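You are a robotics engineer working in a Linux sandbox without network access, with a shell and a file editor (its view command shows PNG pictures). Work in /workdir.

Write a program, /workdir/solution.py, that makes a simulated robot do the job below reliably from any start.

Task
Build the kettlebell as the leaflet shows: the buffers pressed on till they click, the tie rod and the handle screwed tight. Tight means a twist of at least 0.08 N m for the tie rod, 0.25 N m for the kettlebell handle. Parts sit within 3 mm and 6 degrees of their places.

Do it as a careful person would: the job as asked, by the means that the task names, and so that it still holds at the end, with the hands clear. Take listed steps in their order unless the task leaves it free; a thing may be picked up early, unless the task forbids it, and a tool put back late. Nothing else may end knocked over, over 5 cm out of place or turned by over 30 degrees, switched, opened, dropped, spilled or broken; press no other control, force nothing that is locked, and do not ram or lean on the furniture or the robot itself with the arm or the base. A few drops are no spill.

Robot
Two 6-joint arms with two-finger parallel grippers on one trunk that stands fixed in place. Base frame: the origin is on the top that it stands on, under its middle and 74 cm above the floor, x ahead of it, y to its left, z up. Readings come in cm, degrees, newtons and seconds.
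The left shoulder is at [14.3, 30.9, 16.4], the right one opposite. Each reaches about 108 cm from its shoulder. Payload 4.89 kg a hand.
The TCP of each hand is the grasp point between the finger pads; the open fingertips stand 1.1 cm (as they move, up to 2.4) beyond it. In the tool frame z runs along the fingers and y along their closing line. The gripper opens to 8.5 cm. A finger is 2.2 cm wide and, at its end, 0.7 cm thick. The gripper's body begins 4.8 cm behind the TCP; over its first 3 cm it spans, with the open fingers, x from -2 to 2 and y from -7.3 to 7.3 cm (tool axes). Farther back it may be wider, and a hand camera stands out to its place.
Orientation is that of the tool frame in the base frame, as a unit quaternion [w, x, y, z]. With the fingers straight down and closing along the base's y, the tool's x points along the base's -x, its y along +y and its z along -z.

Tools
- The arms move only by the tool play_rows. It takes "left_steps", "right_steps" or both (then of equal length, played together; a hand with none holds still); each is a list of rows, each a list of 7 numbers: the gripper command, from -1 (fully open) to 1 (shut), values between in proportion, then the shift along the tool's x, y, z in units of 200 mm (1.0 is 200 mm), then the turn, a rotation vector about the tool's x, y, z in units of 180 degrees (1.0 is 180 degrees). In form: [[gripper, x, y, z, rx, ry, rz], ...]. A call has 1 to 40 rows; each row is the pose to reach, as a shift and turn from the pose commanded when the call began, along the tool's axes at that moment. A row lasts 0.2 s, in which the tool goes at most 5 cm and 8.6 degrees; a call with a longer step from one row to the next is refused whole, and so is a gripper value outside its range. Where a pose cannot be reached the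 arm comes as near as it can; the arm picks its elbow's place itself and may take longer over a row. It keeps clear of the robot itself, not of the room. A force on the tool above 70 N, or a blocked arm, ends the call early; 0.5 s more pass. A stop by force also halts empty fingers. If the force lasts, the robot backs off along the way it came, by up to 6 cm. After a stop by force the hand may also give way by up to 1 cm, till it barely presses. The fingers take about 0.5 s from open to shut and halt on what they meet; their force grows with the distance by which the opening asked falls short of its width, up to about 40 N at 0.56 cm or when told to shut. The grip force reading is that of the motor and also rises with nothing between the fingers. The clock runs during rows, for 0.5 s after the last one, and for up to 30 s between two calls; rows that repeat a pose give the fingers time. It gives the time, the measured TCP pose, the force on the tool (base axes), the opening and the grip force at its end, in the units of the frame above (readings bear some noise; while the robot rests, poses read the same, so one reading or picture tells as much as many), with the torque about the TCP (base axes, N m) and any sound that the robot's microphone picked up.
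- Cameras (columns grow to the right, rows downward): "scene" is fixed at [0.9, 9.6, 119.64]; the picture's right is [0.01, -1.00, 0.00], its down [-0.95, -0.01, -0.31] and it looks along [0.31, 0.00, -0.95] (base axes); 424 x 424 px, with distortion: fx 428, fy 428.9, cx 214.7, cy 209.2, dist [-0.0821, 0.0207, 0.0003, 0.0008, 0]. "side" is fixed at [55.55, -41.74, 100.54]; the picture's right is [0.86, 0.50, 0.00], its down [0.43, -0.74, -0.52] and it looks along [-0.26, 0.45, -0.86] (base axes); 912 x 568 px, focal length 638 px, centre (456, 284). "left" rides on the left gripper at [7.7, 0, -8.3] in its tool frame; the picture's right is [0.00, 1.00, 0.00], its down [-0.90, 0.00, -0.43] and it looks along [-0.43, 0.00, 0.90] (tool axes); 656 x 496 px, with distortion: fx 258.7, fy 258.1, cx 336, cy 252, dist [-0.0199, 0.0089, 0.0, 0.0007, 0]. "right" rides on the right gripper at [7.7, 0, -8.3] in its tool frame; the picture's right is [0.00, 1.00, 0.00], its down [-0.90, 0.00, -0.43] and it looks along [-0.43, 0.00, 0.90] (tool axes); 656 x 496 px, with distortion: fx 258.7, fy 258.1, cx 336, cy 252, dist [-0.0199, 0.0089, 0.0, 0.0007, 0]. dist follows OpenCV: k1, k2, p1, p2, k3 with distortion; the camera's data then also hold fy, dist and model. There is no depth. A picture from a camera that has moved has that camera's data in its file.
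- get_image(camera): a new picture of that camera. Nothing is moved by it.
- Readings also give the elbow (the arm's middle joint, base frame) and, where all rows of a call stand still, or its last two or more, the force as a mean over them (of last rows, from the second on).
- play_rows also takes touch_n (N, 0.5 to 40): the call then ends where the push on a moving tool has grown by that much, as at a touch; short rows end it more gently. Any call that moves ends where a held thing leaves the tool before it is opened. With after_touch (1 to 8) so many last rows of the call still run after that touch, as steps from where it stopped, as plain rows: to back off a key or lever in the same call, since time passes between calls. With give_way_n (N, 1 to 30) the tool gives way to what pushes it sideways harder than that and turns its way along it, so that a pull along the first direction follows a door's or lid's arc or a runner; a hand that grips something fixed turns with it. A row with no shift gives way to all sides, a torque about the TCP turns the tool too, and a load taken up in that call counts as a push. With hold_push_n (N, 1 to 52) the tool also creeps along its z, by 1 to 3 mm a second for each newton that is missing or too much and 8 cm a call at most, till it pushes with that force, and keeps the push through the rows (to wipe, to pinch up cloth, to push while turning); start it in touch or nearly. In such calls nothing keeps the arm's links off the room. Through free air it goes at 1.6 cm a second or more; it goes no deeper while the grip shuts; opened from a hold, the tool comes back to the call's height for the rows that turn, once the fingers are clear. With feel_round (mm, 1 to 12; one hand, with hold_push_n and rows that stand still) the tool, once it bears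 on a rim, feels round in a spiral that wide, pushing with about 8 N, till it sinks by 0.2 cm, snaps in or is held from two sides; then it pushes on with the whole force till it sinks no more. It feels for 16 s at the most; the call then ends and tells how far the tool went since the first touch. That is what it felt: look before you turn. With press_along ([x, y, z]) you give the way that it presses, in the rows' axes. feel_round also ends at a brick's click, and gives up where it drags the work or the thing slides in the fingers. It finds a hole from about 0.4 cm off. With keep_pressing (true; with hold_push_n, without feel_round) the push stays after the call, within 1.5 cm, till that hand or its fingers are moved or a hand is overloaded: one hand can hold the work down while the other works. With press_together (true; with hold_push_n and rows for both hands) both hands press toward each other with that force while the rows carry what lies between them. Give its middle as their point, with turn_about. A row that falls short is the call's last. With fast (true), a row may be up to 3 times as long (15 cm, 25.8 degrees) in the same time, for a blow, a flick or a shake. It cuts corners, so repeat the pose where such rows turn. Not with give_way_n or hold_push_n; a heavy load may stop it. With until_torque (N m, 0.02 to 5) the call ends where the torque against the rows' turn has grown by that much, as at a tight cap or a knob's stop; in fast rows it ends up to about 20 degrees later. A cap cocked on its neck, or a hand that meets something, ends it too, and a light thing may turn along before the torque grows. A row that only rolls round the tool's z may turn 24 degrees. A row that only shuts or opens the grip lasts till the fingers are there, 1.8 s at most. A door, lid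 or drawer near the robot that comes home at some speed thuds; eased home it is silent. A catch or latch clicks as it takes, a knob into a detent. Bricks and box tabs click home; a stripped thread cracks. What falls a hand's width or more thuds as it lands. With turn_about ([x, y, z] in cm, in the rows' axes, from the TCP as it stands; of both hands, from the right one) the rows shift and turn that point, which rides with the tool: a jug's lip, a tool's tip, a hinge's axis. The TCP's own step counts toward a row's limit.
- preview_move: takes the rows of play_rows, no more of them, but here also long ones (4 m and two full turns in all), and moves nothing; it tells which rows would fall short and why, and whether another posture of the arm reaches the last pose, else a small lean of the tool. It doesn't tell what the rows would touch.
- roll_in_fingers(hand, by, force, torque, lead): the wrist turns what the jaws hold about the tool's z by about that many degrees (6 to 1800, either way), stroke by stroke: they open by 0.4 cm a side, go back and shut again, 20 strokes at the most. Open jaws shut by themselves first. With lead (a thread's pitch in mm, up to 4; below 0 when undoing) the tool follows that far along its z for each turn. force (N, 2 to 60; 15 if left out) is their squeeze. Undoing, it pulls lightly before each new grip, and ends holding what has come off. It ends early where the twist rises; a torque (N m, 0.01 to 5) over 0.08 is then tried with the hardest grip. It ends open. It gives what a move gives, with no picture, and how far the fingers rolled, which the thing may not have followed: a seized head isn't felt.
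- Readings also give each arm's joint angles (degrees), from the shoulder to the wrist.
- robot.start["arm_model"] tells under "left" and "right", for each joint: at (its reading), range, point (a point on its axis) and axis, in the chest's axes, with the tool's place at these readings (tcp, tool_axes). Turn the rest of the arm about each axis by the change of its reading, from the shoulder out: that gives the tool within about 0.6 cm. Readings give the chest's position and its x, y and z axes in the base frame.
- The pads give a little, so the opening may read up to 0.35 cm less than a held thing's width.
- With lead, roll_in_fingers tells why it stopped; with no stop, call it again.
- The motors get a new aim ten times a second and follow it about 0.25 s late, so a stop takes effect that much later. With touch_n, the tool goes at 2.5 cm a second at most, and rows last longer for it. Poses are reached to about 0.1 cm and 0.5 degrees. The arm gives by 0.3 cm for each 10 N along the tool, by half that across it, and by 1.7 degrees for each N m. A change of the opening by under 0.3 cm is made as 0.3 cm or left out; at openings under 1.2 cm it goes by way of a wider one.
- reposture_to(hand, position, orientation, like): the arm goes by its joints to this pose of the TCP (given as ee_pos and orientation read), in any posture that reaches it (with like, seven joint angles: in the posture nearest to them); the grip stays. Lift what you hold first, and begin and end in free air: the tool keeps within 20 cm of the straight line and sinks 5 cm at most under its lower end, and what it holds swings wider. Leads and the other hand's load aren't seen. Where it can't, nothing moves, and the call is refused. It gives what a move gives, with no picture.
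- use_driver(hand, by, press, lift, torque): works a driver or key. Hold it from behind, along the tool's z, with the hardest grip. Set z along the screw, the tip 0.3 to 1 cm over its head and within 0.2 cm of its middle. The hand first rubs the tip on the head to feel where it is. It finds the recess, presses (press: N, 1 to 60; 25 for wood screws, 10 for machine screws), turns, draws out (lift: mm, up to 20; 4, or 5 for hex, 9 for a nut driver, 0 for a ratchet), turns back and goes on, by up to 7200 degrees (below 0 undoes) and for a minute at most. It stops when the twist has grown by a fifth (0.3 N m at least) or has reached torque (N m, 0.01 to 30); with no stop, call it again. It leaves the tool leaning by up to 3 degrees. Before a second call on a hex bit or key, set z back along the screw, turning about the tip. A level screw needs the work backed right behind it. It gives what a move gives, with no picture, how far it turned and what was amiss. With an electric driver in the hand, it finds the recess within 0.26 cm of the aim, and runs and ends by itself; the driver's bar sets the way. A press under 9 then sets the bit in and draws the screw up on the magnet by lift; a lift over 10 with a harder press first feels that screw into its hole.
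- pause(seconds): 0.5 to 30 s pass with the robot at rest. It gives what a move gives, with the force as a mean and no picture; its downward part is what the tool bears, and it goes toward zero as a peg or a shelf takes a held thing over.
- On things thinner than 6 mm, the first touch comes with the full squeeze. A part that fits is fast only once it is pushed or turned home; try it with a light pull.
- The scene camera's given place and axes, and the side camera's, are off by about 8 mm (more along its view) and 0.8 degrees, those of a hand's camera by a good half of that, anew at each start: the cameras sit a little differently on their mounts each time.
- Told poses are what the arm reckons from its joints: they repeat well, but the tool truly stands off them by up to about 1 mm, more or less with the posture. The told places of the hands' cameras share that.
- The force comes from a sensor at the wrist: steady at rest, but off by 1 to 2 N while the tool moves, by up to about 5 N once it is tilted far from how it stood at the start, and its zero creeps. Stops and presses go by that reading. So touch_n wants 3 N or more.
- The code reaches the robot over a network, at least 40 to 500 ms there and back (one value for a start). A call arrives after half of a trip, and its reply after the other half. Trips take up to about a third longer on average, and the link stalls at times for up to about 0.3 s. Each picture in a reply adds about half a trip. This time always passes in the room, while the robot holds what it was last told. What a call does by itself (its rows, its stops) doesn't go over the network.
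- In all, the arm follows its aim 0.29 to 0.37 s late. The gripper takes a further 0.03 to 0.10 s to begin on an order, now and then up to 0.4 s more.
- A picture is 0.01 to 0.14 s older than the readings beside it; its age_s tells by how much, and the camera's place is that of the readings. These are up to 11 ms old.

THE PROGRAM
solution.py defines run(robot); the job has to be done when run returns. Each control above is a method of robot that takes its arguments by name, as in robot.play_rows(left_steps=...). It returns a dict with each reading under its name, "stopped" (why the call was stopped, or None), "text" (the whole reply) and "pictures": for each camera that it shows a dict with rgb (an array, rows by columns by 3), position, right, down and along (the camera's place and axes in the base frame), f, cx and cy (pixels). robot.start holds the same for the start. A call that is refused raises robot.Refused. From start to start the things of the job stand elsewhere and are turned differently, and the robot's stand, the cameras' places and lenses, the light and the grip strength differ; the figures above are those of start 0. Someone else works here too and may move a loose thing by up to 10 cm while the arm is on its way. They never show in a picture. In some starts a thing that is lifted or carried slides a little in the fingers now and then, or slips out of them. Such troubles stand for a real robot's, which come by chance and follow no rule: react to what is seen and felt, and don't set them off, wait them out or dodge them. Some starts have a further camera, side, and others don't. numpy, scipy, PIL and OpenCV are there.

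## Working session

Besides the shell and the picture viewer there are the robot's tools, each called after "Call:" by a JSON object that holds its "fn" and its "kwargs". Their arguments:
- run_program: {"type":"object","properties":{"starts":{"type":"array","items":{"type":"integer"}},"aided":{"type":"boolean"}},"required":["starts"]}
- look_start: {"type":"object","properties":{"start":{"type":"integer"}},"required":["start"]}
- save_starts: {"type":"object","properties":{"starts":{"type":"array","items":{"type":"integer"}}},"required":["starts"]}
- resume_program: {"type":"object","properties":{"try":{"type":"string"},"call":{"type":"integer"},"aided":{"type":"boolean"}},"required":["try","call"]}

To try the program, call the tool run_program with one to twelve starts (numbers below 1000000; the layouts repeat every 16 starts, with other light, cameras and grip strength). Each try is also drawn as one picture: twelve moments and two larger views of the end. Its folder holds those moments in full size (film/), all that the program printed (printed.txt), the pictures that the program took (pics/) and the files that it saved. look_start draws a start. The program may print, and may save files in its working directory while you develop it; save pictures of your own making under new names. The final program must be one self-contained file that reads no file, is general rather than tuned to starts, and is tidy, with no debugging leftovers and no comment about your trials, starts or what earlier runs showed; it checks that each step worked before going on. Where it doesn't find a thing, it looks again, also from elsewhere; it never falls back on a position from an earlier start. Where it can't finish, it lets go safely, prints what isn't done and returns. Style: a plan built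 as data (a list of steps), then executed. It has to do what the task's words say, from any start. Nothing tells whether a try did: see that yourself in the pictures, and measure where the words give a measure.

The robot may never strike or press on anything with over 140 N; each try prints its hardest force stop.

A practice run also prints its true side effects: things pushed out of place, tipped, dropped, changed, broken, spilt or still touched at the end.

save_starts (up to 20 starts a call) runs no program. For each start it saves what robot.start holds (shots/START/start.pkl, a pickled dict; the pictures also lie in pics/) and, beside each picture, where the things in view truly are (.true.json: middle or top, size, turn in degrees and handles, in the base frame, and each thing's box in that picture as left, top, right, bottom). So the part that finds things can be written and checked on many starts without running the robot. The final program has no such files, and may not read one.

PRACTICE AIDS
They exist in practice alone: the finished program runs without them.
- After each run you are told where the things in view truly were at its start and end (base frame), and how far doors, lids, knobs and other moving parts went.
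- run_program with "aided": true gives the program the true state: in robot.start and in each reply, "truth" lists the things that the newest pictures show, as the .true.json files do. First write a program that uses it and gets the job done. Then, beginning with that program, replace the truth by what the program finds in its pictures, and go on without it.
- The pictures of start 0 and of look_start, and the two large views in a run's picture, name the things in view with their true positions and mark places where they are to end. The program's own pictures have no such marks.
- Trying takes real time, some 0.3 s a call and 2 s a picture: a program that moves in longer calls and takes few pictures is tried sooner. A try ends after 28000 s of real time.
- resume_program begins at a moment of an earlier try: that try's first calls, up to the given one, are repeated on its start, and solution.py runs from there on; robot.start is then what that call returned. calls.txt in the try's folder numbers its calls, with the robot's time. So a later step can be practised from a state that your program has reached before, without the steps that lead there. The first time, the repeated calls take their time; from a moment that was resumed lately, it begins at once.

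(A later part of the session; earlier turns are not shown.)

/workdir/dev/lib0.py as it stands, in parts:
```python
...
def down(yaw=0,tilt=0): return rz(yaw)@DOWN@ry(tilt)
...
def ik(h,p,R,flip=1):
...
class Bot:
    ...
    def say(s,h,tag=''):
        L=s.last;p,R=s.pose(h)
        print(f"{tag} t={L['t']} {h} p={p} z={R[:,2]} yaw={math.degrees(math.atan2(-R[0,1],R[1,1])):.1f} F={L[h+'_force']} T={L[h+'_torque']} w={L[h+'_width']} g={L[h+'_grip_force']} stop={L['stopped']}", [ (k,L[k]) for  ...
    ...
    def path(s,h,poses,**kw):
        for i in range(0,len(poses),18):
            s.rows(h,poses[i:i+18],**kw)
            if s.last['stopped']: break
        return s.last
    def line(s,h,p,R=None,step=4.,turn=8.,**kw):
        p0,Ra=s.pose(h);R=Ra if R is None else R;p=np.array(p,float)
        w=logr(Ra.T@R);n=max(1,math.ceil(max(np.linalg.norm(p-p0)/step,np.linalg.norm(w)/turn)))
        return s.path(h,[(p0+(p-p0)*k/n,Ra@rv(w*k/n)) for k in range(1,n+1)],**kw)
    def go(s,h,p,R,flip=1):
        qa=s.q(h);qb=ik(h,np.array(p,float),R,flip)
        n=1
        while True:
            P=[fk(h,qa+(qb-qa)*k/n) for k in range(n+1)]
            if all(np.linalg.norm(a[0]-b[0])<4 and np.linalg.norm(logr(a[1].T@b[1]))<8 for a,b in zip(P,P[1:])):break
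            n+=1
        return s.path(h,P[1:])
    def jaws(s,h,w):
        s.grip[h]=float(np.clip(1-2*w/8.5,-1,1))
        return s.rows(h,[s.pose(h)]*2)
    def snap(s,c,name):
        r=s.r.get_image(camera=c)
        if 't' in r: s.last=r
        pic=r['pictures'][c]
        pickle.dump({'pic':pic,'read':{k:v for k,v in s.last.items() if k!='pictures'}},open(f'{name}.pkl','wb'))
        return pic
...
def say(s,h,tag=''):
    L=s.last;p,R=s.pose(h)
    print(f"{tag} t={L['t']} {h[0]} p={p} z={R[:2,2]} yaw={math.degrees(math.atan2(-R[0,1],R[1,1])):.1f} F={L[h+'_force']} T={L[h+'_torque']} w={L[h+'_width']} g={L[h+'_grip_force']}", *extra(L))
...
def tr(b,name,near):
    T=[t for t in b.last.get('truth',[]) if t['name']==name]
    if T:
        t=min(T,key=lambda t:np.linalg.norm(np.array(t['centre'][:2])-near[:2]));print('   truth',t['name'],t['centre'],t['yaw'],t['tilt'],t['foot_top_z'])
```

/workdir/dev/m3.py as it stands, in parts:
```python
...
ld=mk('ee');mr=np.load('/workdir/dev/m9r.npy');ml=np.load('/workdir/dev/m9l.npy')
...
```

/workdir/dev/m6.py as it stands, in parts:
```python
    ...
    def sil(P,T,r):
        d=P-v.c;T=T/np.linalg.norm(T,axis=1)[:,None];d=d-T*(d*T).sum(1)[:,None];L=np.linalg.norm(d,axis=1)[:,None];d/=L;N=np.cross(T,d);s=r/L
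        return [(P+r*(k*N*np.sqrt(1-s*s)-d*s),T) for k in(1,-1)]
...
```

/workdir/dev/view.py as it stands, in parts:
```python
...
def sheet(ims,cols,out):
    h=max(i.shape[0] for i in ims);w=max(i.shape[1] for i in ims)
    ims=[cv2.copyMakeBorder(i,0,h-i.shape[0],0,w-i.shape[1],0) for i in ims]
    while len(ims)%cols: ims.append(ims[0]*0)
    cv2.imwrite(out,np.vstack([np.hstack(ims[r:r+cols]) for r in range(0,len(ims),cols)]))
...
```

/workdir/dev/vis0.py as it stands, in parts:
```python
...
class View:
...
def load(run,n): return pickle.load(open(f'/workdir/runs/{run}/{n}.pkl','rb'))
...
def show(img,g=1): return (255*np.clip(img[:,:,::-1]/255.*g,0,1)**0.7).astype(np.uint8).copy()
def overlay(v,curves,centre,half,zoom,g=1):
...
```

```bash
cd /workdir; cat dev/vis0.py dev/m1.py dev/m2.py dev/m3.py dev/m6.py dev/view.py dev/lay.py
```

```text
import numpy as np, cv2, pickle, math
from scipy.spatial.transform import Rotation as Rot
from scipy.optimize import least_squares
from scipy import ndimage as ndi
np.set_printoptions(precision=3,suppress=True,linewidth=170)
class View:
    def __init__(s,pic,mount=np.zeros(6)):
        s.pic=pic;s.rgb=pic['rgb'].astype(np.float32)
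        s.R0=np.array([pic['right'],pic['down'],pic['along']],float).T
        u,_,vt=np.linalg.svd(s.R0);s.R0=u@vt
        s.c0=np.array(pic['position'],float)
        s.f=np.array([pic['f'],pic.get('fy',pic['f'])]);s.pp=np.array([pic['cx'],pic['cy']]);s.k=np.array(pic.get('dist',np.zeros(5)),float)
        s.set(mount)
    def set(s,m):
        s.c=s.c0+s.R0@m[:3];s.R=s.R0@Rot.from_rotvec(np.radians(m[3:6])).as_matrix();return s
    def project(s,P):
        Q=(np.asarray(P,float)-s.c)@s.R;x=Q[...,0]/Q[...,2];y=Q[...,1]/Q[...,2];r=x*x+y*y;k=s.k
        g=1+r*(k[0]+r*(k[1]+r*k[4]))
        return np.stack([x*g+2*k[2]*x*y+k[3]*(r+2*x*x),y*g+k[2]*(r+2*y*y)+2*k[3]*x*y],-1)*s.f+s.pp
    def ray(s,uv):
        uv=np.asarray(uv,float);K=np.array([[s.f[0],0,s.pp[0]],[0,s.f[1],s.pp[1]],[0,0,1]])
        xy=cv2.undistortPoints(uv.reshape(-1,1,2),K,s.k).reshape(uv.shape)
        return np.concatenate([xy,np.ones(uv.shape[:-1]+(1,))],-1)@s.R.T
    def plane(s,uv,z):
        d=s.ray(uv);return s.c+d*((z-s.c[2])/d[...,2:])
    def rect(s,c,z,half,res):
        g=np.arange(-half,half,res);X,Y=np.meshgrid(-g,-g,indexing='ij')
        uv=s.project(np.stack([X+c[0],Y+c[1],X*0+z],-1)).astype(np.float32)
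        return cv2.remap(s.rgb,uv[...,0],uv[...,1],cv2.INTER_CUBIC)
def load(run,n): return pickle.load(open(f'/workdir/runs/{run}/{n}.pkl','rb'))
def sample(img,uv):
    uv=uv.astype(np.float32);return cv2.remap(img,uv[...,0],uv[...,1],cv2.INTER_LINEAR,borderMode=cv2.BORDER_REPLICATE)
def circle(c,r,n=90):
    a=np.linspace(0,2*np.pi,n,endpoint=False);return np.array(c,float)+r*np.stack([np.cos(a),np.sin(a),0*a],-1)
def edges(v,P,span,closed=True):
    uv=v.project(P);t=np.roll(uv,-1,0)-np.roll(uv,1,0);t/=np.linalg.norm(t,axis=1)[:,None];n=np.stack([t[:,1],-t[:,0]],-1)
    s=np.arange(-span-1,span+1.01,0.25)
    img=np.log(cv2.GaussianBlur(v.rgb,(0,0),0.6)+25)
    img=cv2.GaussianBlur(v.rgb,(0,0),0.6)
    prof=sum(sample(img,uv[:,None]+n[:,None]*s[None,:,None]+t[:,None]*o) for o in(-1,0,1))/3
    g=np.linalg.norm(ndi.gaussian_filter1d(prof,2,axis=1,order=1),axis=2)
    k=g[:,4:-4].argmax(1)+4;i=np.arange(len(k));a,b,c=g[i,k-1],g[i,k],g[i,k+1]
    off=s[k]+0.25*0.5*(a-c)/(a-2*b+c-1e-9)
    ok=(b>a)&(b>c)&(uv[:,0]>3)&(uv[:,0]<652)&(uv[:,1]>3)&(uv[:,1]<492)&(b>0.3)
    return (uv+n*off[:,None])[ok],b[ok]
def show(img,g=1): return (255*np.clip(img[:,:,::-1]/255.*g,0,1)**0.7).astype(np.uint8).copy()
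def overlay(v,curves,centre,half,zoom,g=1):
    u=v.project(centre).astype(int);x0,y0=u-half
    Mx=np.array([[zoom,0,-x0*zoom],[0,zoom,-y0*zoom]],float)
    im=show(cv2.warpAffine(v.rgb,Mx,(2*half*zoom,)*2,flags=cv2.INTER_CUBIC),g)
    for P in curves:
        uv=v.project(P) if P.shape[-1]==3 else P
        for q in np.clip((uv-[x0,y0])*zoom,-1e4,1e4): cv2.circle(im,(int(round(q[0])),int(round(q[1]))),1,(0,255,0) if P.shape[-1]==3 else (0,0,255),-1)
    return im
import sys;sys.path.insert(0,'/workdir/dev')
from vis0 import *;from view import sheet
run='003_start9'
def bundle(names,feats,free_z,links=()):
    V={n:View(load(run,n)['pic']) for n in names}
    keys=list(feats);m=np.zeros(6);F=np.array([feats[k][0] for k in keys],float);F0=F.copy()
    for span in(9,7,5,3,2,1.5):
        E=[(V[n].set(m),i,edges(V[n].set(m),circle(F[i,:3],F[i,3]),span)[0]) for i,k in enumerate(keys) for n in feats[k][1]]
        def res(x):
            m=x[:6];F=x[6:].reshape(-1,4);out=[m[:3]/3,m[3:]/3]
            for v,i,uv in E:
                v.set(m);P=v.plane(uv,F[i,2]);d=np.linalg.norm(P-v.c,axis=1)
                out.append((np.linalg.norm(P[:,:2]-F[i,:2],axis=1)-F[i,3])*258/d)
            out.append((F[:,2]-F0[:,2])*np.array([0.3 if k in free_z else 300 for k in keys]))
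            out.append((F[:,3]-F0[:,3])*(30 if span>3 else 0.1))
            return np.concatenate(out)
        r=least_squares(res,np.r_[m,F.ravel()],loss='cauchy',f_scale=max(0.3,span/5));m=r.x[:6];F=r.x[6:].reshape(-1,4)
    print('mount',m,'med',np.median(abs(r.fun)))
    for k,f in zip(keys,F):print(k,f)
    return V,m,dict(zip(keys,F))
if __name__=='__main__':
    V,m,F=bundle(['base_a','base_b','base_c','base_d','rod_a','rod_b','shell_a','shell_b'],
      {'rim':([34.1,-.5,6.6,8.2],['base_a','base_b','base_c','base_d','rod_a']),
       'boss':([41.5,-25,9.9,2.2],['shell_a','shell_b','rod_a','rod_b']),
       'buf':([24.6,-24.1,1.2,1.2],['rod_a','rod_b']),
       'buf2':([20.3,-3.7,1.2,1.2],['base_c','base_d']),
       },['boss','buf','buf2','rim'])
    ims=[]
    for n in('base_b','base_c'):
        for z in(1.5,4):
            im=show(V[n].rect(F['rim'],z,9,0.03),2.2);ims.append(im)
    for n in('shell_a','shell_b'):ims.append(overlay(V[n],[circle(F['boss'][:3],F['boss'][3])],F['boss'][:3],60,5))
    sheet(ims,3,'/workdir/dev/a.png')
    np.save('/workdir/dev/m9r.npy',m)
import sys;sys.path.insert(0,'/workdir/dev')
from vis0 import *;from view import sheet
import m1
m1.run='004_start9'
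def mk(mode):
    def ld(run,n):
        d=load(run,n)
        if mode=='ee':
            h='left' if n[0] in 'ljs' and n[:2]!='sh' else 'right'
            pic=d['pic'];Rc=np.array([pic['right'],pic['down'],pic['along']]).T
            a=math.radians(25.47);T=np.array([[0,1,0],[-math.cos(a),0,-math.sin(a)],[-math.sin(a),0,math.cos(a)]]).T
            R=Rc@T.T
            pic['position']=np.array(d['read'][h+'_ee_pos'])+R@[7.68,0,-8.3]
        return d
    return ld
if __name__=='__main__':
  for mode in('cam','ee'):
    m1.load=mk(mode)
    rb=[f'rb{i}' for i in range(12)]
    V,m,F=m1.bundle(rb+['rod1','rod2','rod3','sh0','sh1'],{'rim':([34.1,-.5,6.6,8.2],rb),'rimi':([34.1,-.5,6.6,7.7],rb),'hole':([34.1,-.5,1.7,0.5],rb),
      'boss':([41.5,-25,9.9,2.15],['sh0','sh1','rod2','rod1']),'bhole':([41.5,-25,9.9,.55],['sh0','sh1','rod2','rod1'])},['hole','boss','rimi','bhole'])
    np.save('dev/m9r.npy',m)
    for n in rb:
        uv,_=edges(V[n],circle(F['rim'][:3],F['rim'][3]),2);P=V[n].plane(uv,6.6)
        r=least_squares(lambda x:np.linalg.norm(P[:,:2]-x[:2],axis=1)-x[2],F['rim'][[0,1,3]],loss='cauchy',f_scale=.03);print(r.x,end=' ')
    print()
    lb=[f'lb{i}' for i in range(9)];lc=[f'lc{i}' for i in range(4)];lw=[f'lw{i}' for i in range(3)]
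    ft={'rim':([34.1,-.5,6.6,8.2],lb),'hole':([34.1,-.5,1.7,0.5],lb),'tube':([39.1,20.4,5.6,1.3],lc),'bore':([39.1,20.4,5.6,.8],lc),'wtop':([30.2,32.9,7,1.7],lw)}
    for k in range(6):
        a=math.radians(-95+60*k);ft[f'h{k}']=([39.1+4.0*math.cos(a),20.4+4.0*math.sin(a),2.8,1.75],lc)
    V,m,F=m1.bundle(lb+lc+lw,ft,[k for k in ft if k!='rim'])
    np.save('dev/m9l.npy',m)
    for n in lb:
        uv,_=edges(V[n],circle(F['rim'][:3],F['rim'][3]),2);P=V[n].plane(uv,6.6)
        r=least_squares(lambda x:np.linalg.norm(P[:,:2]-x[:2],axis=1)-x[2],F['rim'][[0,1,3]],loss='cauchy',f_scale=.03);print(r.x,end=' ')
    print()
  ims=[overlay(V[n],[circle(F[k][:3],F[k][3],40) for k in F],[39.1,20.4,3],100,3) for n in lc[:3]]+[overlay(V[n],[circle(F[k][:3],F[k][3],40) for k in F],[30.2,32.9,6],50,6) for n in lw]
  sheet(ims,3,'/workdir/dev/a.png')
import sys;sys.path.insert(0,'/workdir/dev')
from vis0 import *;from view import sheet
from m2 import mk
ld=mk('ee');mr=np.load('/workdir/dev/m9r.npy');ml=np.load('/workdir/dev/m9l.npy')
def G(n): return View(ld('004_start9',n)['pic'],ml if n[0] in 'ljs' and n[:2]!='sh' else mr)
def hexa(c,ap,rc,yaw,n=12):
    P=[]
    for k in range(6):
        a=math.radians(yaw+60*k);cc=(ap-rc)/math.cos(math.pi/6)*np.array([math.cos(a),math.sin(a)])
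        for t in np.linspace(-30,30,5): P.append(cc+rc*np.array([math.cos(a+math.radians(t)),math.sin(a+math.radians(t))]))
        b=a+math.pi/3;c2=(ap-rc)/math.cos(math.pi/6)*np.array([math.cos(b),math.sin(b)]);nn=rc*np.array([math.cos(a+math.pi/6),math.sin(a+math.pi/6)])
        for t in np.linspace(0,1,n)[1:-1]: P.append(cc+(c2-cc)*t+nn)
    P=np.array(P);return np.c_[P,0*P[:,0]]+c
def hexd(P,c,ap,rc,yaw):
    d=P[:,:2]-c[:2];r=np.hypot(*d.T);a=np.radians(abs((np.degrees(np.arctan2(d[:,1],d[:,0]))-yaw)%60-30))
    x,y=r*np.cos(a),r*np.sin(a);y0=(ap-rc)*math.tan(math.pi/6)
    return np.where(y<y0,x-ap,np.hypot(x-(ap-rc),y-y0)-rc)
def fithex(names,x,spans=(4,3,2,1.5)):
    x=np.array(x,float);V=[G(n) for n in names]
    for s in spans:
        E=[(v,edges(v,hexa(x[:3],*x[3:]),s)[0]) for v in V]
        x=least_squares(lambda x:np.concatenate([hexd(v.plane(uv,x[2]),x,*x[3:]) for v,uv in E]),x,loss='cauchy',f_scale=0.02*s).x
    return x
def fitcirc(names,x,spans=(3,2,1.5,1)):
    x=np.array(x,float);V=[G(n) for n in names]
    for s in spans:
        E=[(v,edges(v,circle(x[:3],x[3]),s)[0]) for v in V]
        x=least_squares(lambda x:np.concatenate([np.linalg.norm(v.plane(uv,x[2])[:,:2]-x[:2],axis=1)-x[3] for v,uv in E]),x,loss='cauchy',f_scale=0.02*s).x
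    return x
if __name__=='__main__':
    rb=['rb3','rb4','rb5','rb6','rb10','rb11'];lc=[f'lc{i}' for i in range(4)];lw=[f'lw{i}' for i in range(3)]
    pk=fithex(rb,[34.06,-.6,4.4,5.7,2,13]);print('pocket',pk)
    ch=fithex(lc,[39.15,20.37,2.75,5.6,2,-95]);print('carrier',ch)
    ri=fitcirc(rb,[34.06,-.6,6.6,7.6]);print('rim in',ri)
    le=fitcirc(rb,[34.06,-.6,pk[2],6.9]);print('ledge',le)
    tu=fitcirc(lc,[39.15,20.37,5.55,1.3]);print('tube',tu)
    pin=fitcirc(lw,[30.23,32.93,7.45,.5]);print('pin',pin)
    ims=[overlay(G(n),[hexa(pk[:3],*pk[3:]),circle(ri[:3],ri[3]),circle(le[:3],le[3])],[34,-.6,4],150,2,2) for n in('rb5',)]
    ims+=[overlay(G('lc2'),[hexa(ch[:3],*ch[3:]),circle(tu[:3],tu[3],30)],[39.1,20.4,3],100,3)]
    ims+=[overlay(G(n),[circle(pin[:3],pin[3],16),circle([30.23,32.93,6.89],1.64,30),circle([30.23,32.93,0],1.7,30)],[30.2,32.9,5],50,6) for n in lw[:1]]
    c=[30.42,-13.58]
    for n in('rod1','rod4'):
        ims+=[overlay(G(n),[np.array([[*c,z] for z in range(0,17)]),circle([*c,16.05],.5,12)],[*c,11],100,3,1.3)]
    c=[41.39,-25.08]
    ims+=[overlay(G('sh1'),[np.array([[c[0]-2.15,c[1],z] for z in (8.5,9,9.5,9.85)]),circle([*c,0.5],8.2,60),circle([*c,8.5],2.15,20)],[*c,5],150,2,1.3)]
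    sheet(ims,3,'/workdir/dev/a.png')
import sys;sys.path.insert(0,'/workdir/dev')
from m4 import *
def centreline(wt,wb,H,rt,rb,n=14):
    # rounded trapezoid in (u across, v from the boss toward the top bar)
    C=np.array([[wb,0],[wt,H],[-wt,H],[-wb,0]],float);P=[]
    for i,r in enumerate((rb,rt,rt,rb)):
        a=C[i-1]-C[i];b=C[(i+1)%4]-C[i];a/=np.linalg.norm(a);b/=np.linalg.norm(b);half=math.acos(a@b)/2
        m=(a+b)/np.linalg.norm(a+b);cc=C[i]+m*r/math.sin(half);s=C[i]+a*r/math.tan(half)-cc;a0=math.atan2(s[1],s[0])
        P+=[cc+r*np.array([math.cos(t),math.sin(t)]) for t in a0+np.linspace(0,math.pi-2*half,n)]
    P=np.array(P+P[:1]);d=np.r_[0,np.cumsum(np.linalg.norm(np.diff(P,axis=0),axis=1))];t=np.linspace(0,d[-1],120,endpoint=False)
    return np.stack([np.interp(t,d,P[:,0]),np.interp(t,d,P[:,1])],-1)
def model(x,v):
    p=x[:3];R=Rot.from_euler('ZXY',x[3:6],degrees=True).as_matrix()
    c=centreline(*x[6:11]);keep=~((abs(c[:,0])<2.6)&(c[:,1]<2))
    P=p+np.c_[c,0*c[:,0]]@R.T;T=np.roll(P,-1,0)-np.roll(P,1,0)
    def sil(P,T,r):
        d=P-v.c;T=T/np.linalg.norm(T,axis=1)[:,None];d=d-T*(d*T).sum(1)[:,None];L=np.linalg.norm(d,axis=1)[:,None];d/=L;N=np.cross(T,d);s=r/L
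        return [(P+r*(k*N*np.sqrt(1-s*s)-d*s),T) for k in(1,-1)]
    S=sil(P[keep],T[keep],x[11])
    a=np.linspace(0,2*np.pi,40,endpoint=False);ring=np.c_[np.cos(a),0*a,np.sin(a)]@R.T;tang=np.c_[-np.sin(a),0*a,np.cos(a)]@R.T
    for vv,sg in((x[13],-1),(x[14],1)):
        Q=p+R[:,1]*vv+x[12]*ring;d=v.c-Q;f1=(d*ring).sum(1)>0;f2=d@R[:,1]*sg>0
        S.append((Q,tang,(f1!=f2)&((abs(np.cos(a))<.7)|(sg<0))))
    return np.vstack([s[0] for s in S]),np.vstack([s[1] for s in S]),np.concatenate([s[2] if len(s)>2 else np.ones(len(s[0]),bool) for s in S])
def edges2(v,P,T,span):
    uv=v.project(P);t=v.project(P+T*.01)-uv;t/=np.linalg.norm(t,axis=1)[:,None];n=np.stack([t[:,1],-t[:,0]],-1)
    s=np.arange(-span-1,span+1.01,0.25);img=cv2.GaussianBlur(v.rgb,(0,0),0.6)
    prof=sum(sample(img,uv[:,None]+n[:,None]*s[None,:,None]+t[:,None]*o) for o in(-1,0,1))/3
    g=np.linalg.norm(ndi.gaussian_filter1d(prof,2,axis=1,order=1),axis=2)
    k=g[:,4:-4].argmax(1)+4;i=np.arange(len(k));a,b,c=g[i,k-1],g[i,k],g[i,k+1]
    off=s[k]+0.25*0.5*(a-c)/(a-2*b+c-1e-9)
    return uv+n*off[:,None],n,(b>a)&(b>c)&(b>2)
if __name__=='__main__':
    V=[G(n) for n in('ha0','ha1','ha2','sh1')]+[View(load('003_start9',n)['pic'],np.array([ 0.129,-0.523,-0.507,-0.094,-0.105,-0.185])) for n in()]
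    V+=[G('ha3')]
    x=np.array([45.4,-45.1,2.,9,-6,0,6.8,5.2,8,3,2.5,1.25,2.15,-1.7,1.3])
    for span in(8,6,4,3,2,1.5,1.5):
        E=[]
        for v in V:
            P,T,ok=model(x,v);uv,n,o=edges2(v,P,T,span);E.append((v,uv,n,ok&o))
        r=least_squares(lambda x:np.concatenate([((v.project(model(x,v)[0])-uv)*n).sum(1)[o] for v,uv,n,o in E]),x,loss='cauchy',f_scale=span/5);x=r.x
    print(x,np.median(abs(r.fun)))
    sheet([overlay(v,[model(x,v)[0][model(x,v)[2]]],[44.7,-41.5,1.5],100,3,1.5) for v in V],3,'/workdir/dev/a.png')
import pickle,sys,cv2,numpy as np
def load(run,n): return pickle.load(open(f'/workdir/runs/{run}/{n}.pkl','rb'))
def bgr(p,g=1.0):
    return (255*np.clip(p['rgb'][:,:,::-1]/255.*g,0,1)**0.75).astype(np.uint8)
def sheet(ims,cols,out):
    h=max(i.shape[0] for i in ims);w=max(i.shape[1] for i in ims)
    ims=[cv2.copyMakeBorder(i,0,h-i.shape[0],0,w-i.shape[1],0) for i in ims]
    while len(ims)%cols: ims.append(ims[0]*0)
    cv2.imwrite(out,np.vstack([np.hstack(ims[r:r+cols]) for r in range(0,len(ims),cols)]))
if __name__=='__main__':
    run,cols,out=sys.argv[1:4]
    ims=[]
    for n in sys.argv[4:]:
        im=bgr(load(run,n)['pic']).copy();cv2.putText(im,n,(5,im.shape[0]-8),0,0.6,(0,255,255),1);ims.append(im)
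    sheet(ims,int(cols),'/workdir/dev/'+out)
import json,glob,pickle,numpy as np
def things(i):
    T=[]
    for f in sorted(glob.glob(f'/workdir/shots/{i}/pics/*.true.json')):
        for t in json.load(open(f))['things']:
            if not any(u['name']==t['name'] and u.get('centre')==t.get('centre') for u in T): T.append(t)
    return T
if __name__=='__main__':
  for i in range(16):
    s=pickle.load(open(f'shots/{i}/start.pkl','rb'))
    print('==',i,s['left_ee_pos'],s['left_orientation'],s['right_ee_pos'],s['right_orientation'],s['chest position'], s['arm_model']['left']['point'][0], s['arm_model']['right']['point'][0])
    print('   cams',{c:(p['position'].tolist(),p['rgb'].shape,p['f']) for c,p in s['pictures'].items() if c in('scene','side')}, [ (p['rgb'].shape,p['f']) for c,p in s['pictures'].items() if c=='left'])
    T=things(i)
    for n in sorted(set(t['name'] for t in T)):
        L=[t for t in T if t['name']==n]
        print('  ',n,len(L),L[0]['size'],[(t['centre'][0],t['centre'][1])+((t['yaw'],t['tilt'],t['centre'][2]) if len(L)==1 else ()) for t in L], [k for k in L[0] if k not in('name','centre','size','yaw','tilt','foot_top_z','box')] or '')
```

View /workdir/start0/pics/000_side.png

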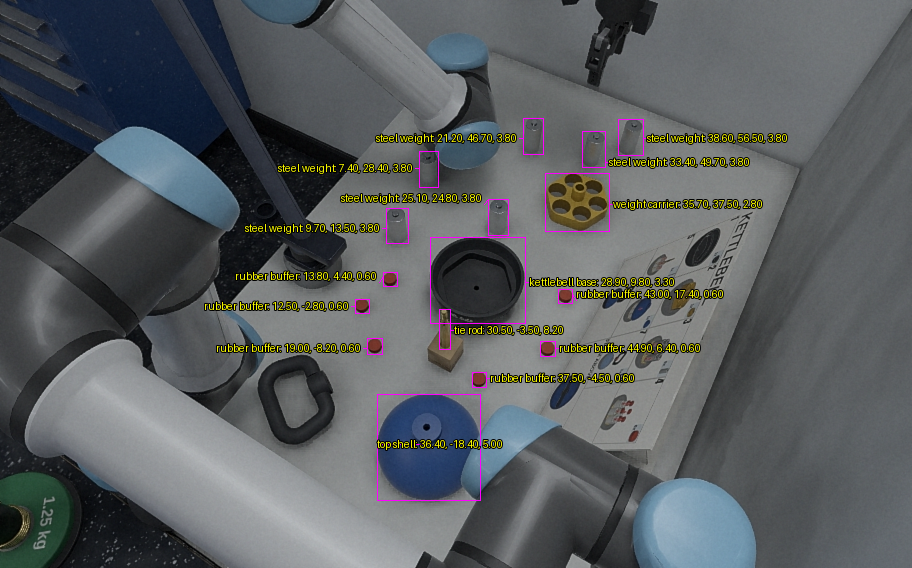

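```bash
cd /workdir; python3 - <<'E'
import re
s=open('dev/m6.py').read()
s=s.replace("S=sil(P[keep],T[keep],x[11])","S=[(a,b,keep) for a,b in sil(P,T,x[11])]")
open('dev/m6.py','w').write(s)
E
python3 dev/m6.py; cat dev/m4.py | head -30; cat dev/e4.py; cat dev/e5.py
```

```text
[ 44.852 -45.108   2.212   9.713  -6.407  -0.055   6.96    5.182   8.068   3.012   2.057   1.277   2.028  -1.682   1.277] 0.14366596157986183
import sys;sys.path.insert(0,'/workdir/dev')
from m3 import *
def grid(im,c,half,res,step=1):
    n=im.shape[0]
    for g in np.arange(math.ceil((c[0]-half)/step)*step,c[0]+half,step):
        y=int((c[0]+half-g)/res);cv2.line(im,(0,y),(12,y),(0,255,0),1);cv2.putText(im,f'{g:g}',(14,y+4),0,.35,(0,0,255))
    for g in np.arange(math.ceil((c[1]-half)/step)*step,c[1]+half,step):
        x=int((c[1]+half-g)/res);cv2.line(im,(x,0),(x,12),(0,255,0),1);cv2.putText(im,f'{g:g}',(x-10,24),0,.35,(0,0,255))
    return im
if __name__=='__main__':
    c=[41,-41.5]
    ims=[grid(show(G(n).rect(c,1.5,9,.03),1.5),c,9,.03) for n in('ha0','ha1','ha2')]
    ims+=[overlay(G(n),[],[41,-44,2],100,3,1.5) for n in('ha3','ha4','sh1')]
    sheet(ims,3,'/workdir/dev/a.png')
    ims=[]
    for s,c in((9,'side'),(13,'side'),(12,'scene'),(7,'side'),(14,'side'),(0,'side')):
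        v=View(pickle.load(open(f'shots/{s}/start.pkl','rb'))['pictures'][c]);im=show(v.rgb)
        for z in range(0,120,10):
            for x,col in((0,(0,255,0)),(-10,(0,0,255)),(-20,(255,255,0))):
                u=np.clip(v.project([x,0,z]),-1e4,1e4).astype(int);cv2.circle(im,tuple(map(int,u)),2,col,-1)
        for P in [[x,y,0] for x in range(-10,81,10) for y in range(-70,81,10)]:
            u=np.clip(v.project(P),-1e4,1e4).astype(int);cv2.circle(im,tuple(map(int,u)),1,(0,255,255) if P[0]!=50 and P[1]!=0 else (255,0,255),-1)
        ims.append(im)
    sheet(ims,2,'/workdir/dev/b.png')
def run(robot):
    b=Bot(robot);A=np.array
    b.grip['left']=0.2
    def look(n,name,near,c=None):
        b.snap(c or h,n);b.last=robot.pause(seconds=.5);tr(b,name,near)
    b.line('left',b.pose('left')[0]+[0,0,10]);b.go('left',[40,35,32],down(0))
    h='right'
    c=A([30.42,-13.58,0]);base=A([34.06,-.60,0])
    b.jaws(h,4)
    b.go(h,c+[0,0,28],down(30));b.line(h,c+[0,0,13.6],down(30));b.say(h,'at')
    b.jaws(h,0);b.say(h,'grip');look('rod_grip','tie rod',c)
    b.line(h,c+[0,0,27],down(30));b.say(h,'lift');look('rod_held','tie rod',c);look('rod_side','tie rod',c,'side')
    b.line(h,base+[0,0,27],down(30));b.line(h,base+[0,0,22.4],down(30));b.say(h,'over');look('rod_over','tie rod',base)
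    b.line(h,base+[0,0,13.5],down(30),step=.6,touch_n=5);b.say(h,'in');look('rod_in','tie rod',base)
    b.jaws(h,2.5);b.say(h,'rel');look('rod_rel','tie rod',base)
    for i in range(4):
        b.last=robot.roll_in_fingers(hand=h,by=1080,force=15,torque=0.14,lead=1.5);b.say(h,'roll');look(f'rod_r{i}','tie rod',base)
        if b.last['stopped'] or 'twist' in ' '.join(extra(b.last)):break
def run(robot):
    b=Bot(robot);A=np.array
    h='right';base=A([34.06,-.60,0])
    b.grip[h]=0.4
    b.line(h,base+[0,0,14.52],down(60));b.last=robot.pause(seconds=1);b.say(h,'pre')
    b.jaws(h,0);b.say(h,'grip')
    for i in range(30):
        p,R=b.pose(h)
        b.line(h,p,R@rz(2 if i<12 else 5));b.say(h,'turn');tr(b,'tie rod',base)
```

View /workdir/dev/a.png

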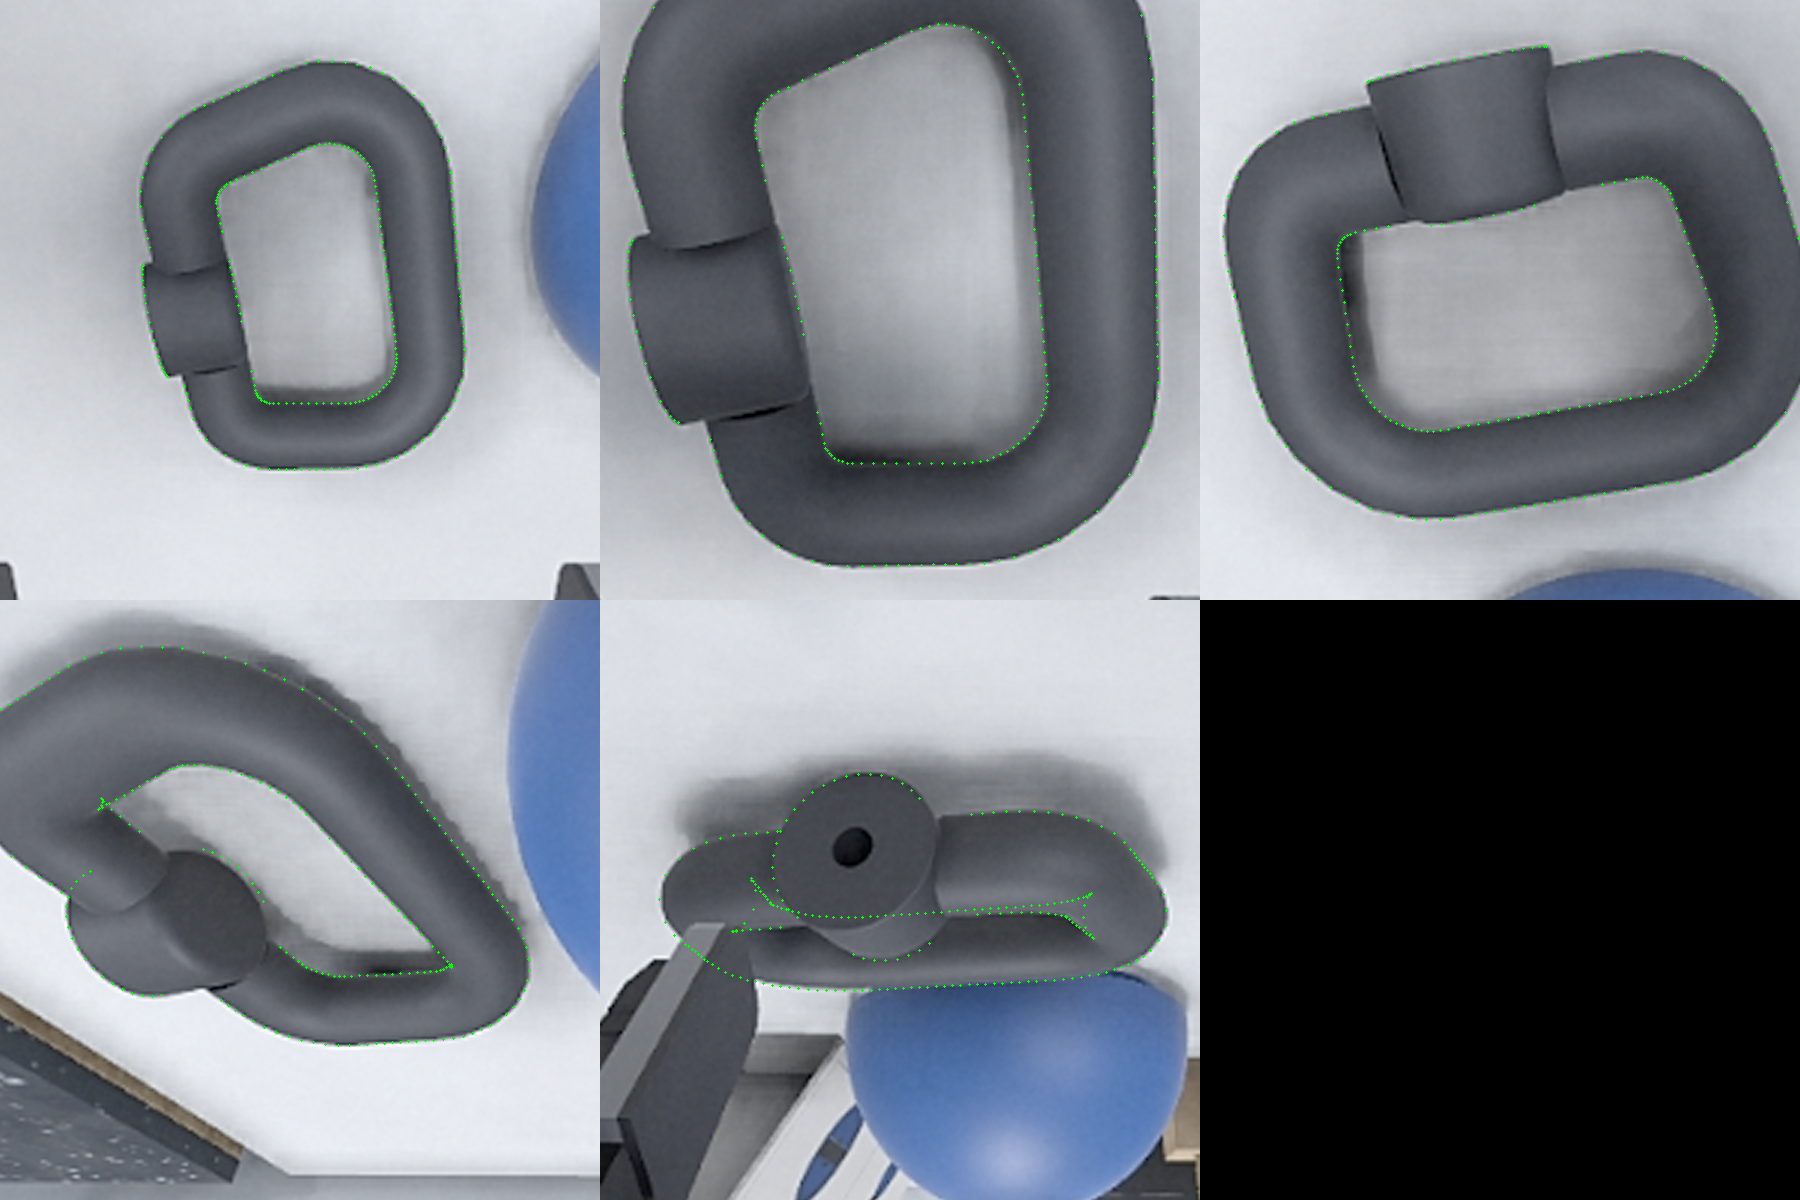

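```bash
cd /workdir; cat > dev/e6.py <<'E'
def run(robot):
    b=Bot(robot);A=np.array
    h='right';base=A([34.06,-.60,0]);sh=A([41.39,-25.08,0])
    def look(n,name,near,c=None):
        b.snap(c or h,n);b.last=robot.pause(seconds=.5);tr(b,name,near)
    b.grip[h]=0.3;b.grip['left']=0.2
    b.line(h,base+[0,0,26]);b.jaws(h,6)
    b.go(h,sh+[0,0,26],down(0));b.line(h,sh+[0,0,10.85],down(0),step=2);b.say(h,'at')
    b.jaws(h,0);b.say(h,'grip');look('sh_grip','top shell',sh)
    b.line(h,sh+[0,0,31],down(0));b.say(h,'lift');look('sh_held','top shell',sh)
    b.line(h,base+[0,0,31],down(0));b.line(h,base+[0,0,20],down(0),step=2);b.say(h,'over');look('sh_over','top shell',base)
    b.line(h,base+[0,0,16],down(0),step=.4,touch_n=6);b.say(h,'in');look('sh_in','top shell',base)
    b.jaws(h,6);b.say(h,'rel');look('sh_rel','top shell',base)
    b.line(h,base+[3,0,27],down(0));look('sh_top','top shell',base);look('sh_side','top shell',base,'side')
    # handle, by a side bar
    p=A([44.852,-45.108,2.212]);H=Rot.from_euler('ZXY',[9.71,-6.4,0],degrees=True).as_matrix()
    for s in(1,-1):
      for sg in(1,-1):
        t=A([s*1.78,8.07,0]);t/=np.linalg.norm(t);n=A([0,0,1.]);z=-(n+t)/2**.5;y=np.cross(n,t)*sg
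        G=np.c_[np.cross(y,z),y,z];g=A([s*5.95,3.5,0])-z*1.4
        print(s,sg,p+H@g,ik(h,p+H@g,H@G))
    b.go(h,[44,-38,26],down(0));b.jaws(h,5);b.say(h,'end')
E
cat dev/lib0.py dev/e6.py > solution.py
```

```text
(no output)
```

Call:
{"fn": "resume_program", "kwargs": {"try": "006_start9", "call": 138, "aided": true}}

```text
start 9: the program ran to its end; ended at 365 s after 27 calls; force stops 0; side effects: none; picture: runs/008_start9/film.png
truly, at the start (base frame, cm): kettlebell base middle [34.1, -0.5, 3.3], turned -167.0 degrees; weight carrier middle [39.1, 20.4, 2.8], turned -95.0 degrees; steel weight middle [30.2, 32.9, 3.8], turned -140.0 degrees; steel weight middle [40.8, 43.4, 3.8], turned -20.0 degrees; steel weight middle [44.4, 35.1, 3.8], turned 68.0 degrees; steel weight middle [10.0, 16.4, 3.8], turned 54.0 degrees; steel weight middle [25.4, 40.7, 3.8], turned -52.0 degrees; steel weight middle [19.1, 10.7, 3.8], turned 179.0 degrees; top shell middle [41.5, -25.0, 5.0], turned -90.0 degrees; rubber buffer middle [47.8, 9.7, 0.6], turned -66.0 degrees; rubber buffer middle [37.9, -13.5, 0.6], turned -59.0 degrees; rubber buffer middle [14.1, -30.4, 0.6], turned 32.0 degrees; rubber buffer middle [28.9, 15.8, 0.6], turned -42.0 degrees; rubber buffer middle [20.3, -3.7, 0.6], turned 93.0 degrees; rubber buffer middle [24.6, -24.1, 0.6], turned -7.0 degrees; tie rod middle [30.5, -13.5, 8.2], turned -90.0 degrees
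truly, at the end (base frame, cm): kettlebell base middle [34.1, -0.5, 3.3], turned -167.0 degrees; weight carrier middle [34.1, -0.5, 5.2], turned -107.0 degrees; steel weight middle [38.1, 0.4, 6.2], turned 143.0 degrees; steel weight middle [35.3, 3.3, 6.2], turned -37.0 degrees; steel weight middle [44.4, 35.1, 3.8], turned 68.0 degrees; steel weight middle [10.0, 16.4, 3.8], turned 54.0 degrees; steel weight middle [25.4, 40.7, 3.8], turned -52.0 degrees; steel weight middle [19.1, 10.7, 3.8], turned 179.0 degrees; top shell middle [34.1, -0.5, 11.3], turned -90.0 degrees; rubber buffer middle [47.8, 9.7, 0.6], turned -66.0 degrees; rubber buffer middle [37.9, -13.5, 0.6], turned -59.0 degrees; rubber buffer middle [14.1, -30.4, 0.6], turned 32.0 degrees; rubber buffer middle [38.1, 0.4, 9.9], turned -119.0 degrees; rubber buffer middle [20.3, -3.7, 0.6], turned 93.0 degrees; rubber buffer middle [24.6, -24.1, 0.6], turned -7.0 degrees; tie rod middle [34.1, -0.5, 9.2], turned -89.0 degrees
at t=337.9 r p=[ 41.35 -25.15  10.86] z=[-0.004 -0.004] yaw=-0.2 F=[-0.2, -0.9, 0.9] T=[0.12, -0.03, -0.01] w=6.0 g=0.1
grip t=339.8 r p=[ 41.33 -25.15  10.87] z=[-0.002 -0.002] yaw=-0.2 F=[0.5, 0.0, 0.7] T=[-0.11, 0.05, 0.0] w=4.39 g=40.5
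   truth top shell [41.5, -25.1, 5.0] -90.0 0 [0.0, 9.9]
lift t=343.2 r p=[ 41.45 -25.    30.98] z=[-0.004 -0.004] yaw=-0.2 F=[-0.1, -0.7, -4.9] T=[0.12, -0.02, -0.02] w=4.39 g=40.9
   truth top shell [41.6, -25.0, 25.1] -90.0 1 [20.0, 30.1]
over t=348.9 r p=[34.09 -0.58 20.04] z=[0.002 0.002] yaw=0.3 F=[-0.5, -0.4, -3.7] T=[0.08, -0.08, 0.01] w=4.39 g=40.4
   truth top shell [34.2, -0.5, 14.1] -90.0 1 [9.0, 19.2]
in t=351.9 r p=[34.06 -0.58 19.24] z=[0.002 0.002] yaw=-0.2 F=[-0.4, -0.7, -4.5] T=[0.08, 0.0, -0.02] w=4.39 g=40.2 stopped in row 4 (right hand): the force on the tool changed by as much as was asked; the commanded pose now lies on the row's line, as far along as the tool got
   truth top shell [34.2, -0.4, 13.3] -90.0 1 [8.2, 18.4]
rel t=354.7 r p=[34.08 -0.56 19.26] z=[0.002 0.002] yaw=-0.2 F=[-0.4, -0.6, 0.0] T=[0.09, -0.06, -0.02] w=6.05 g=0.1
   truth top shell [34.1, -0.5, 11.3] -90.0 2 [6.1, 16.5]
   truth top shell [34.1, -0.5, 11.3] -90.0 2 [6.1, 16.5]
   truth top shell [34.1, -0.5, 11.3] -90.0 2 [6.1, 16.5]
1 1 [ 50.16  -39.584   2.698] [  9.766  26.366 124.566 137.187 139.896 -70.502]
1 -1 [ 50.16  -39.584   2.698] [  9.766  26.366 124.566 137.187 139.896 109.498]
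-1 1 [ 38.01  -41.663   2.698] [   9.805   25.707  154.602  193.878  139.932 -109.269]
-1 -1 [ 38.01  -41.663   2.698] [  9.805  25.707 154.602 193.878 139.932  70.731]
end t=364.9 r p=[ 43.88 -38.04  25.8 ] z=[-0.002  0.008] yaw=-0.1 F=[-0.4, -0.2, 0.1] T=[0.05, -0.07, -0.03] w=5.04 g=0.1
```

```bash
cd /workdir; cat > dev/m7.py <<'E'
import sys;sys.path.insert(0,'/workdir/dev')
from m3 import *
def G8(n): return View(ld('008_start9',n)['pic'],mr) if n!='sh_side' else View(load('008_start9',n)['pic'])
import m2
def V(n):
    d=load('008_start9',n);pic=d['pic']
    return View(pic,mr if n!='sh_side' else np.zeros(6))
ims=[show(V(n).rgb) for n in('sh_held','sh_over','sh_in','sh_rel','sh_top')]
ims.append(overlay(V('sh_side'),[],[34,-.5,8],100,3,1.5))
sheet(ims,3,'/workdir/dev/a.png')
E
python3 dev/m7.py
```

```text
(no output)
```

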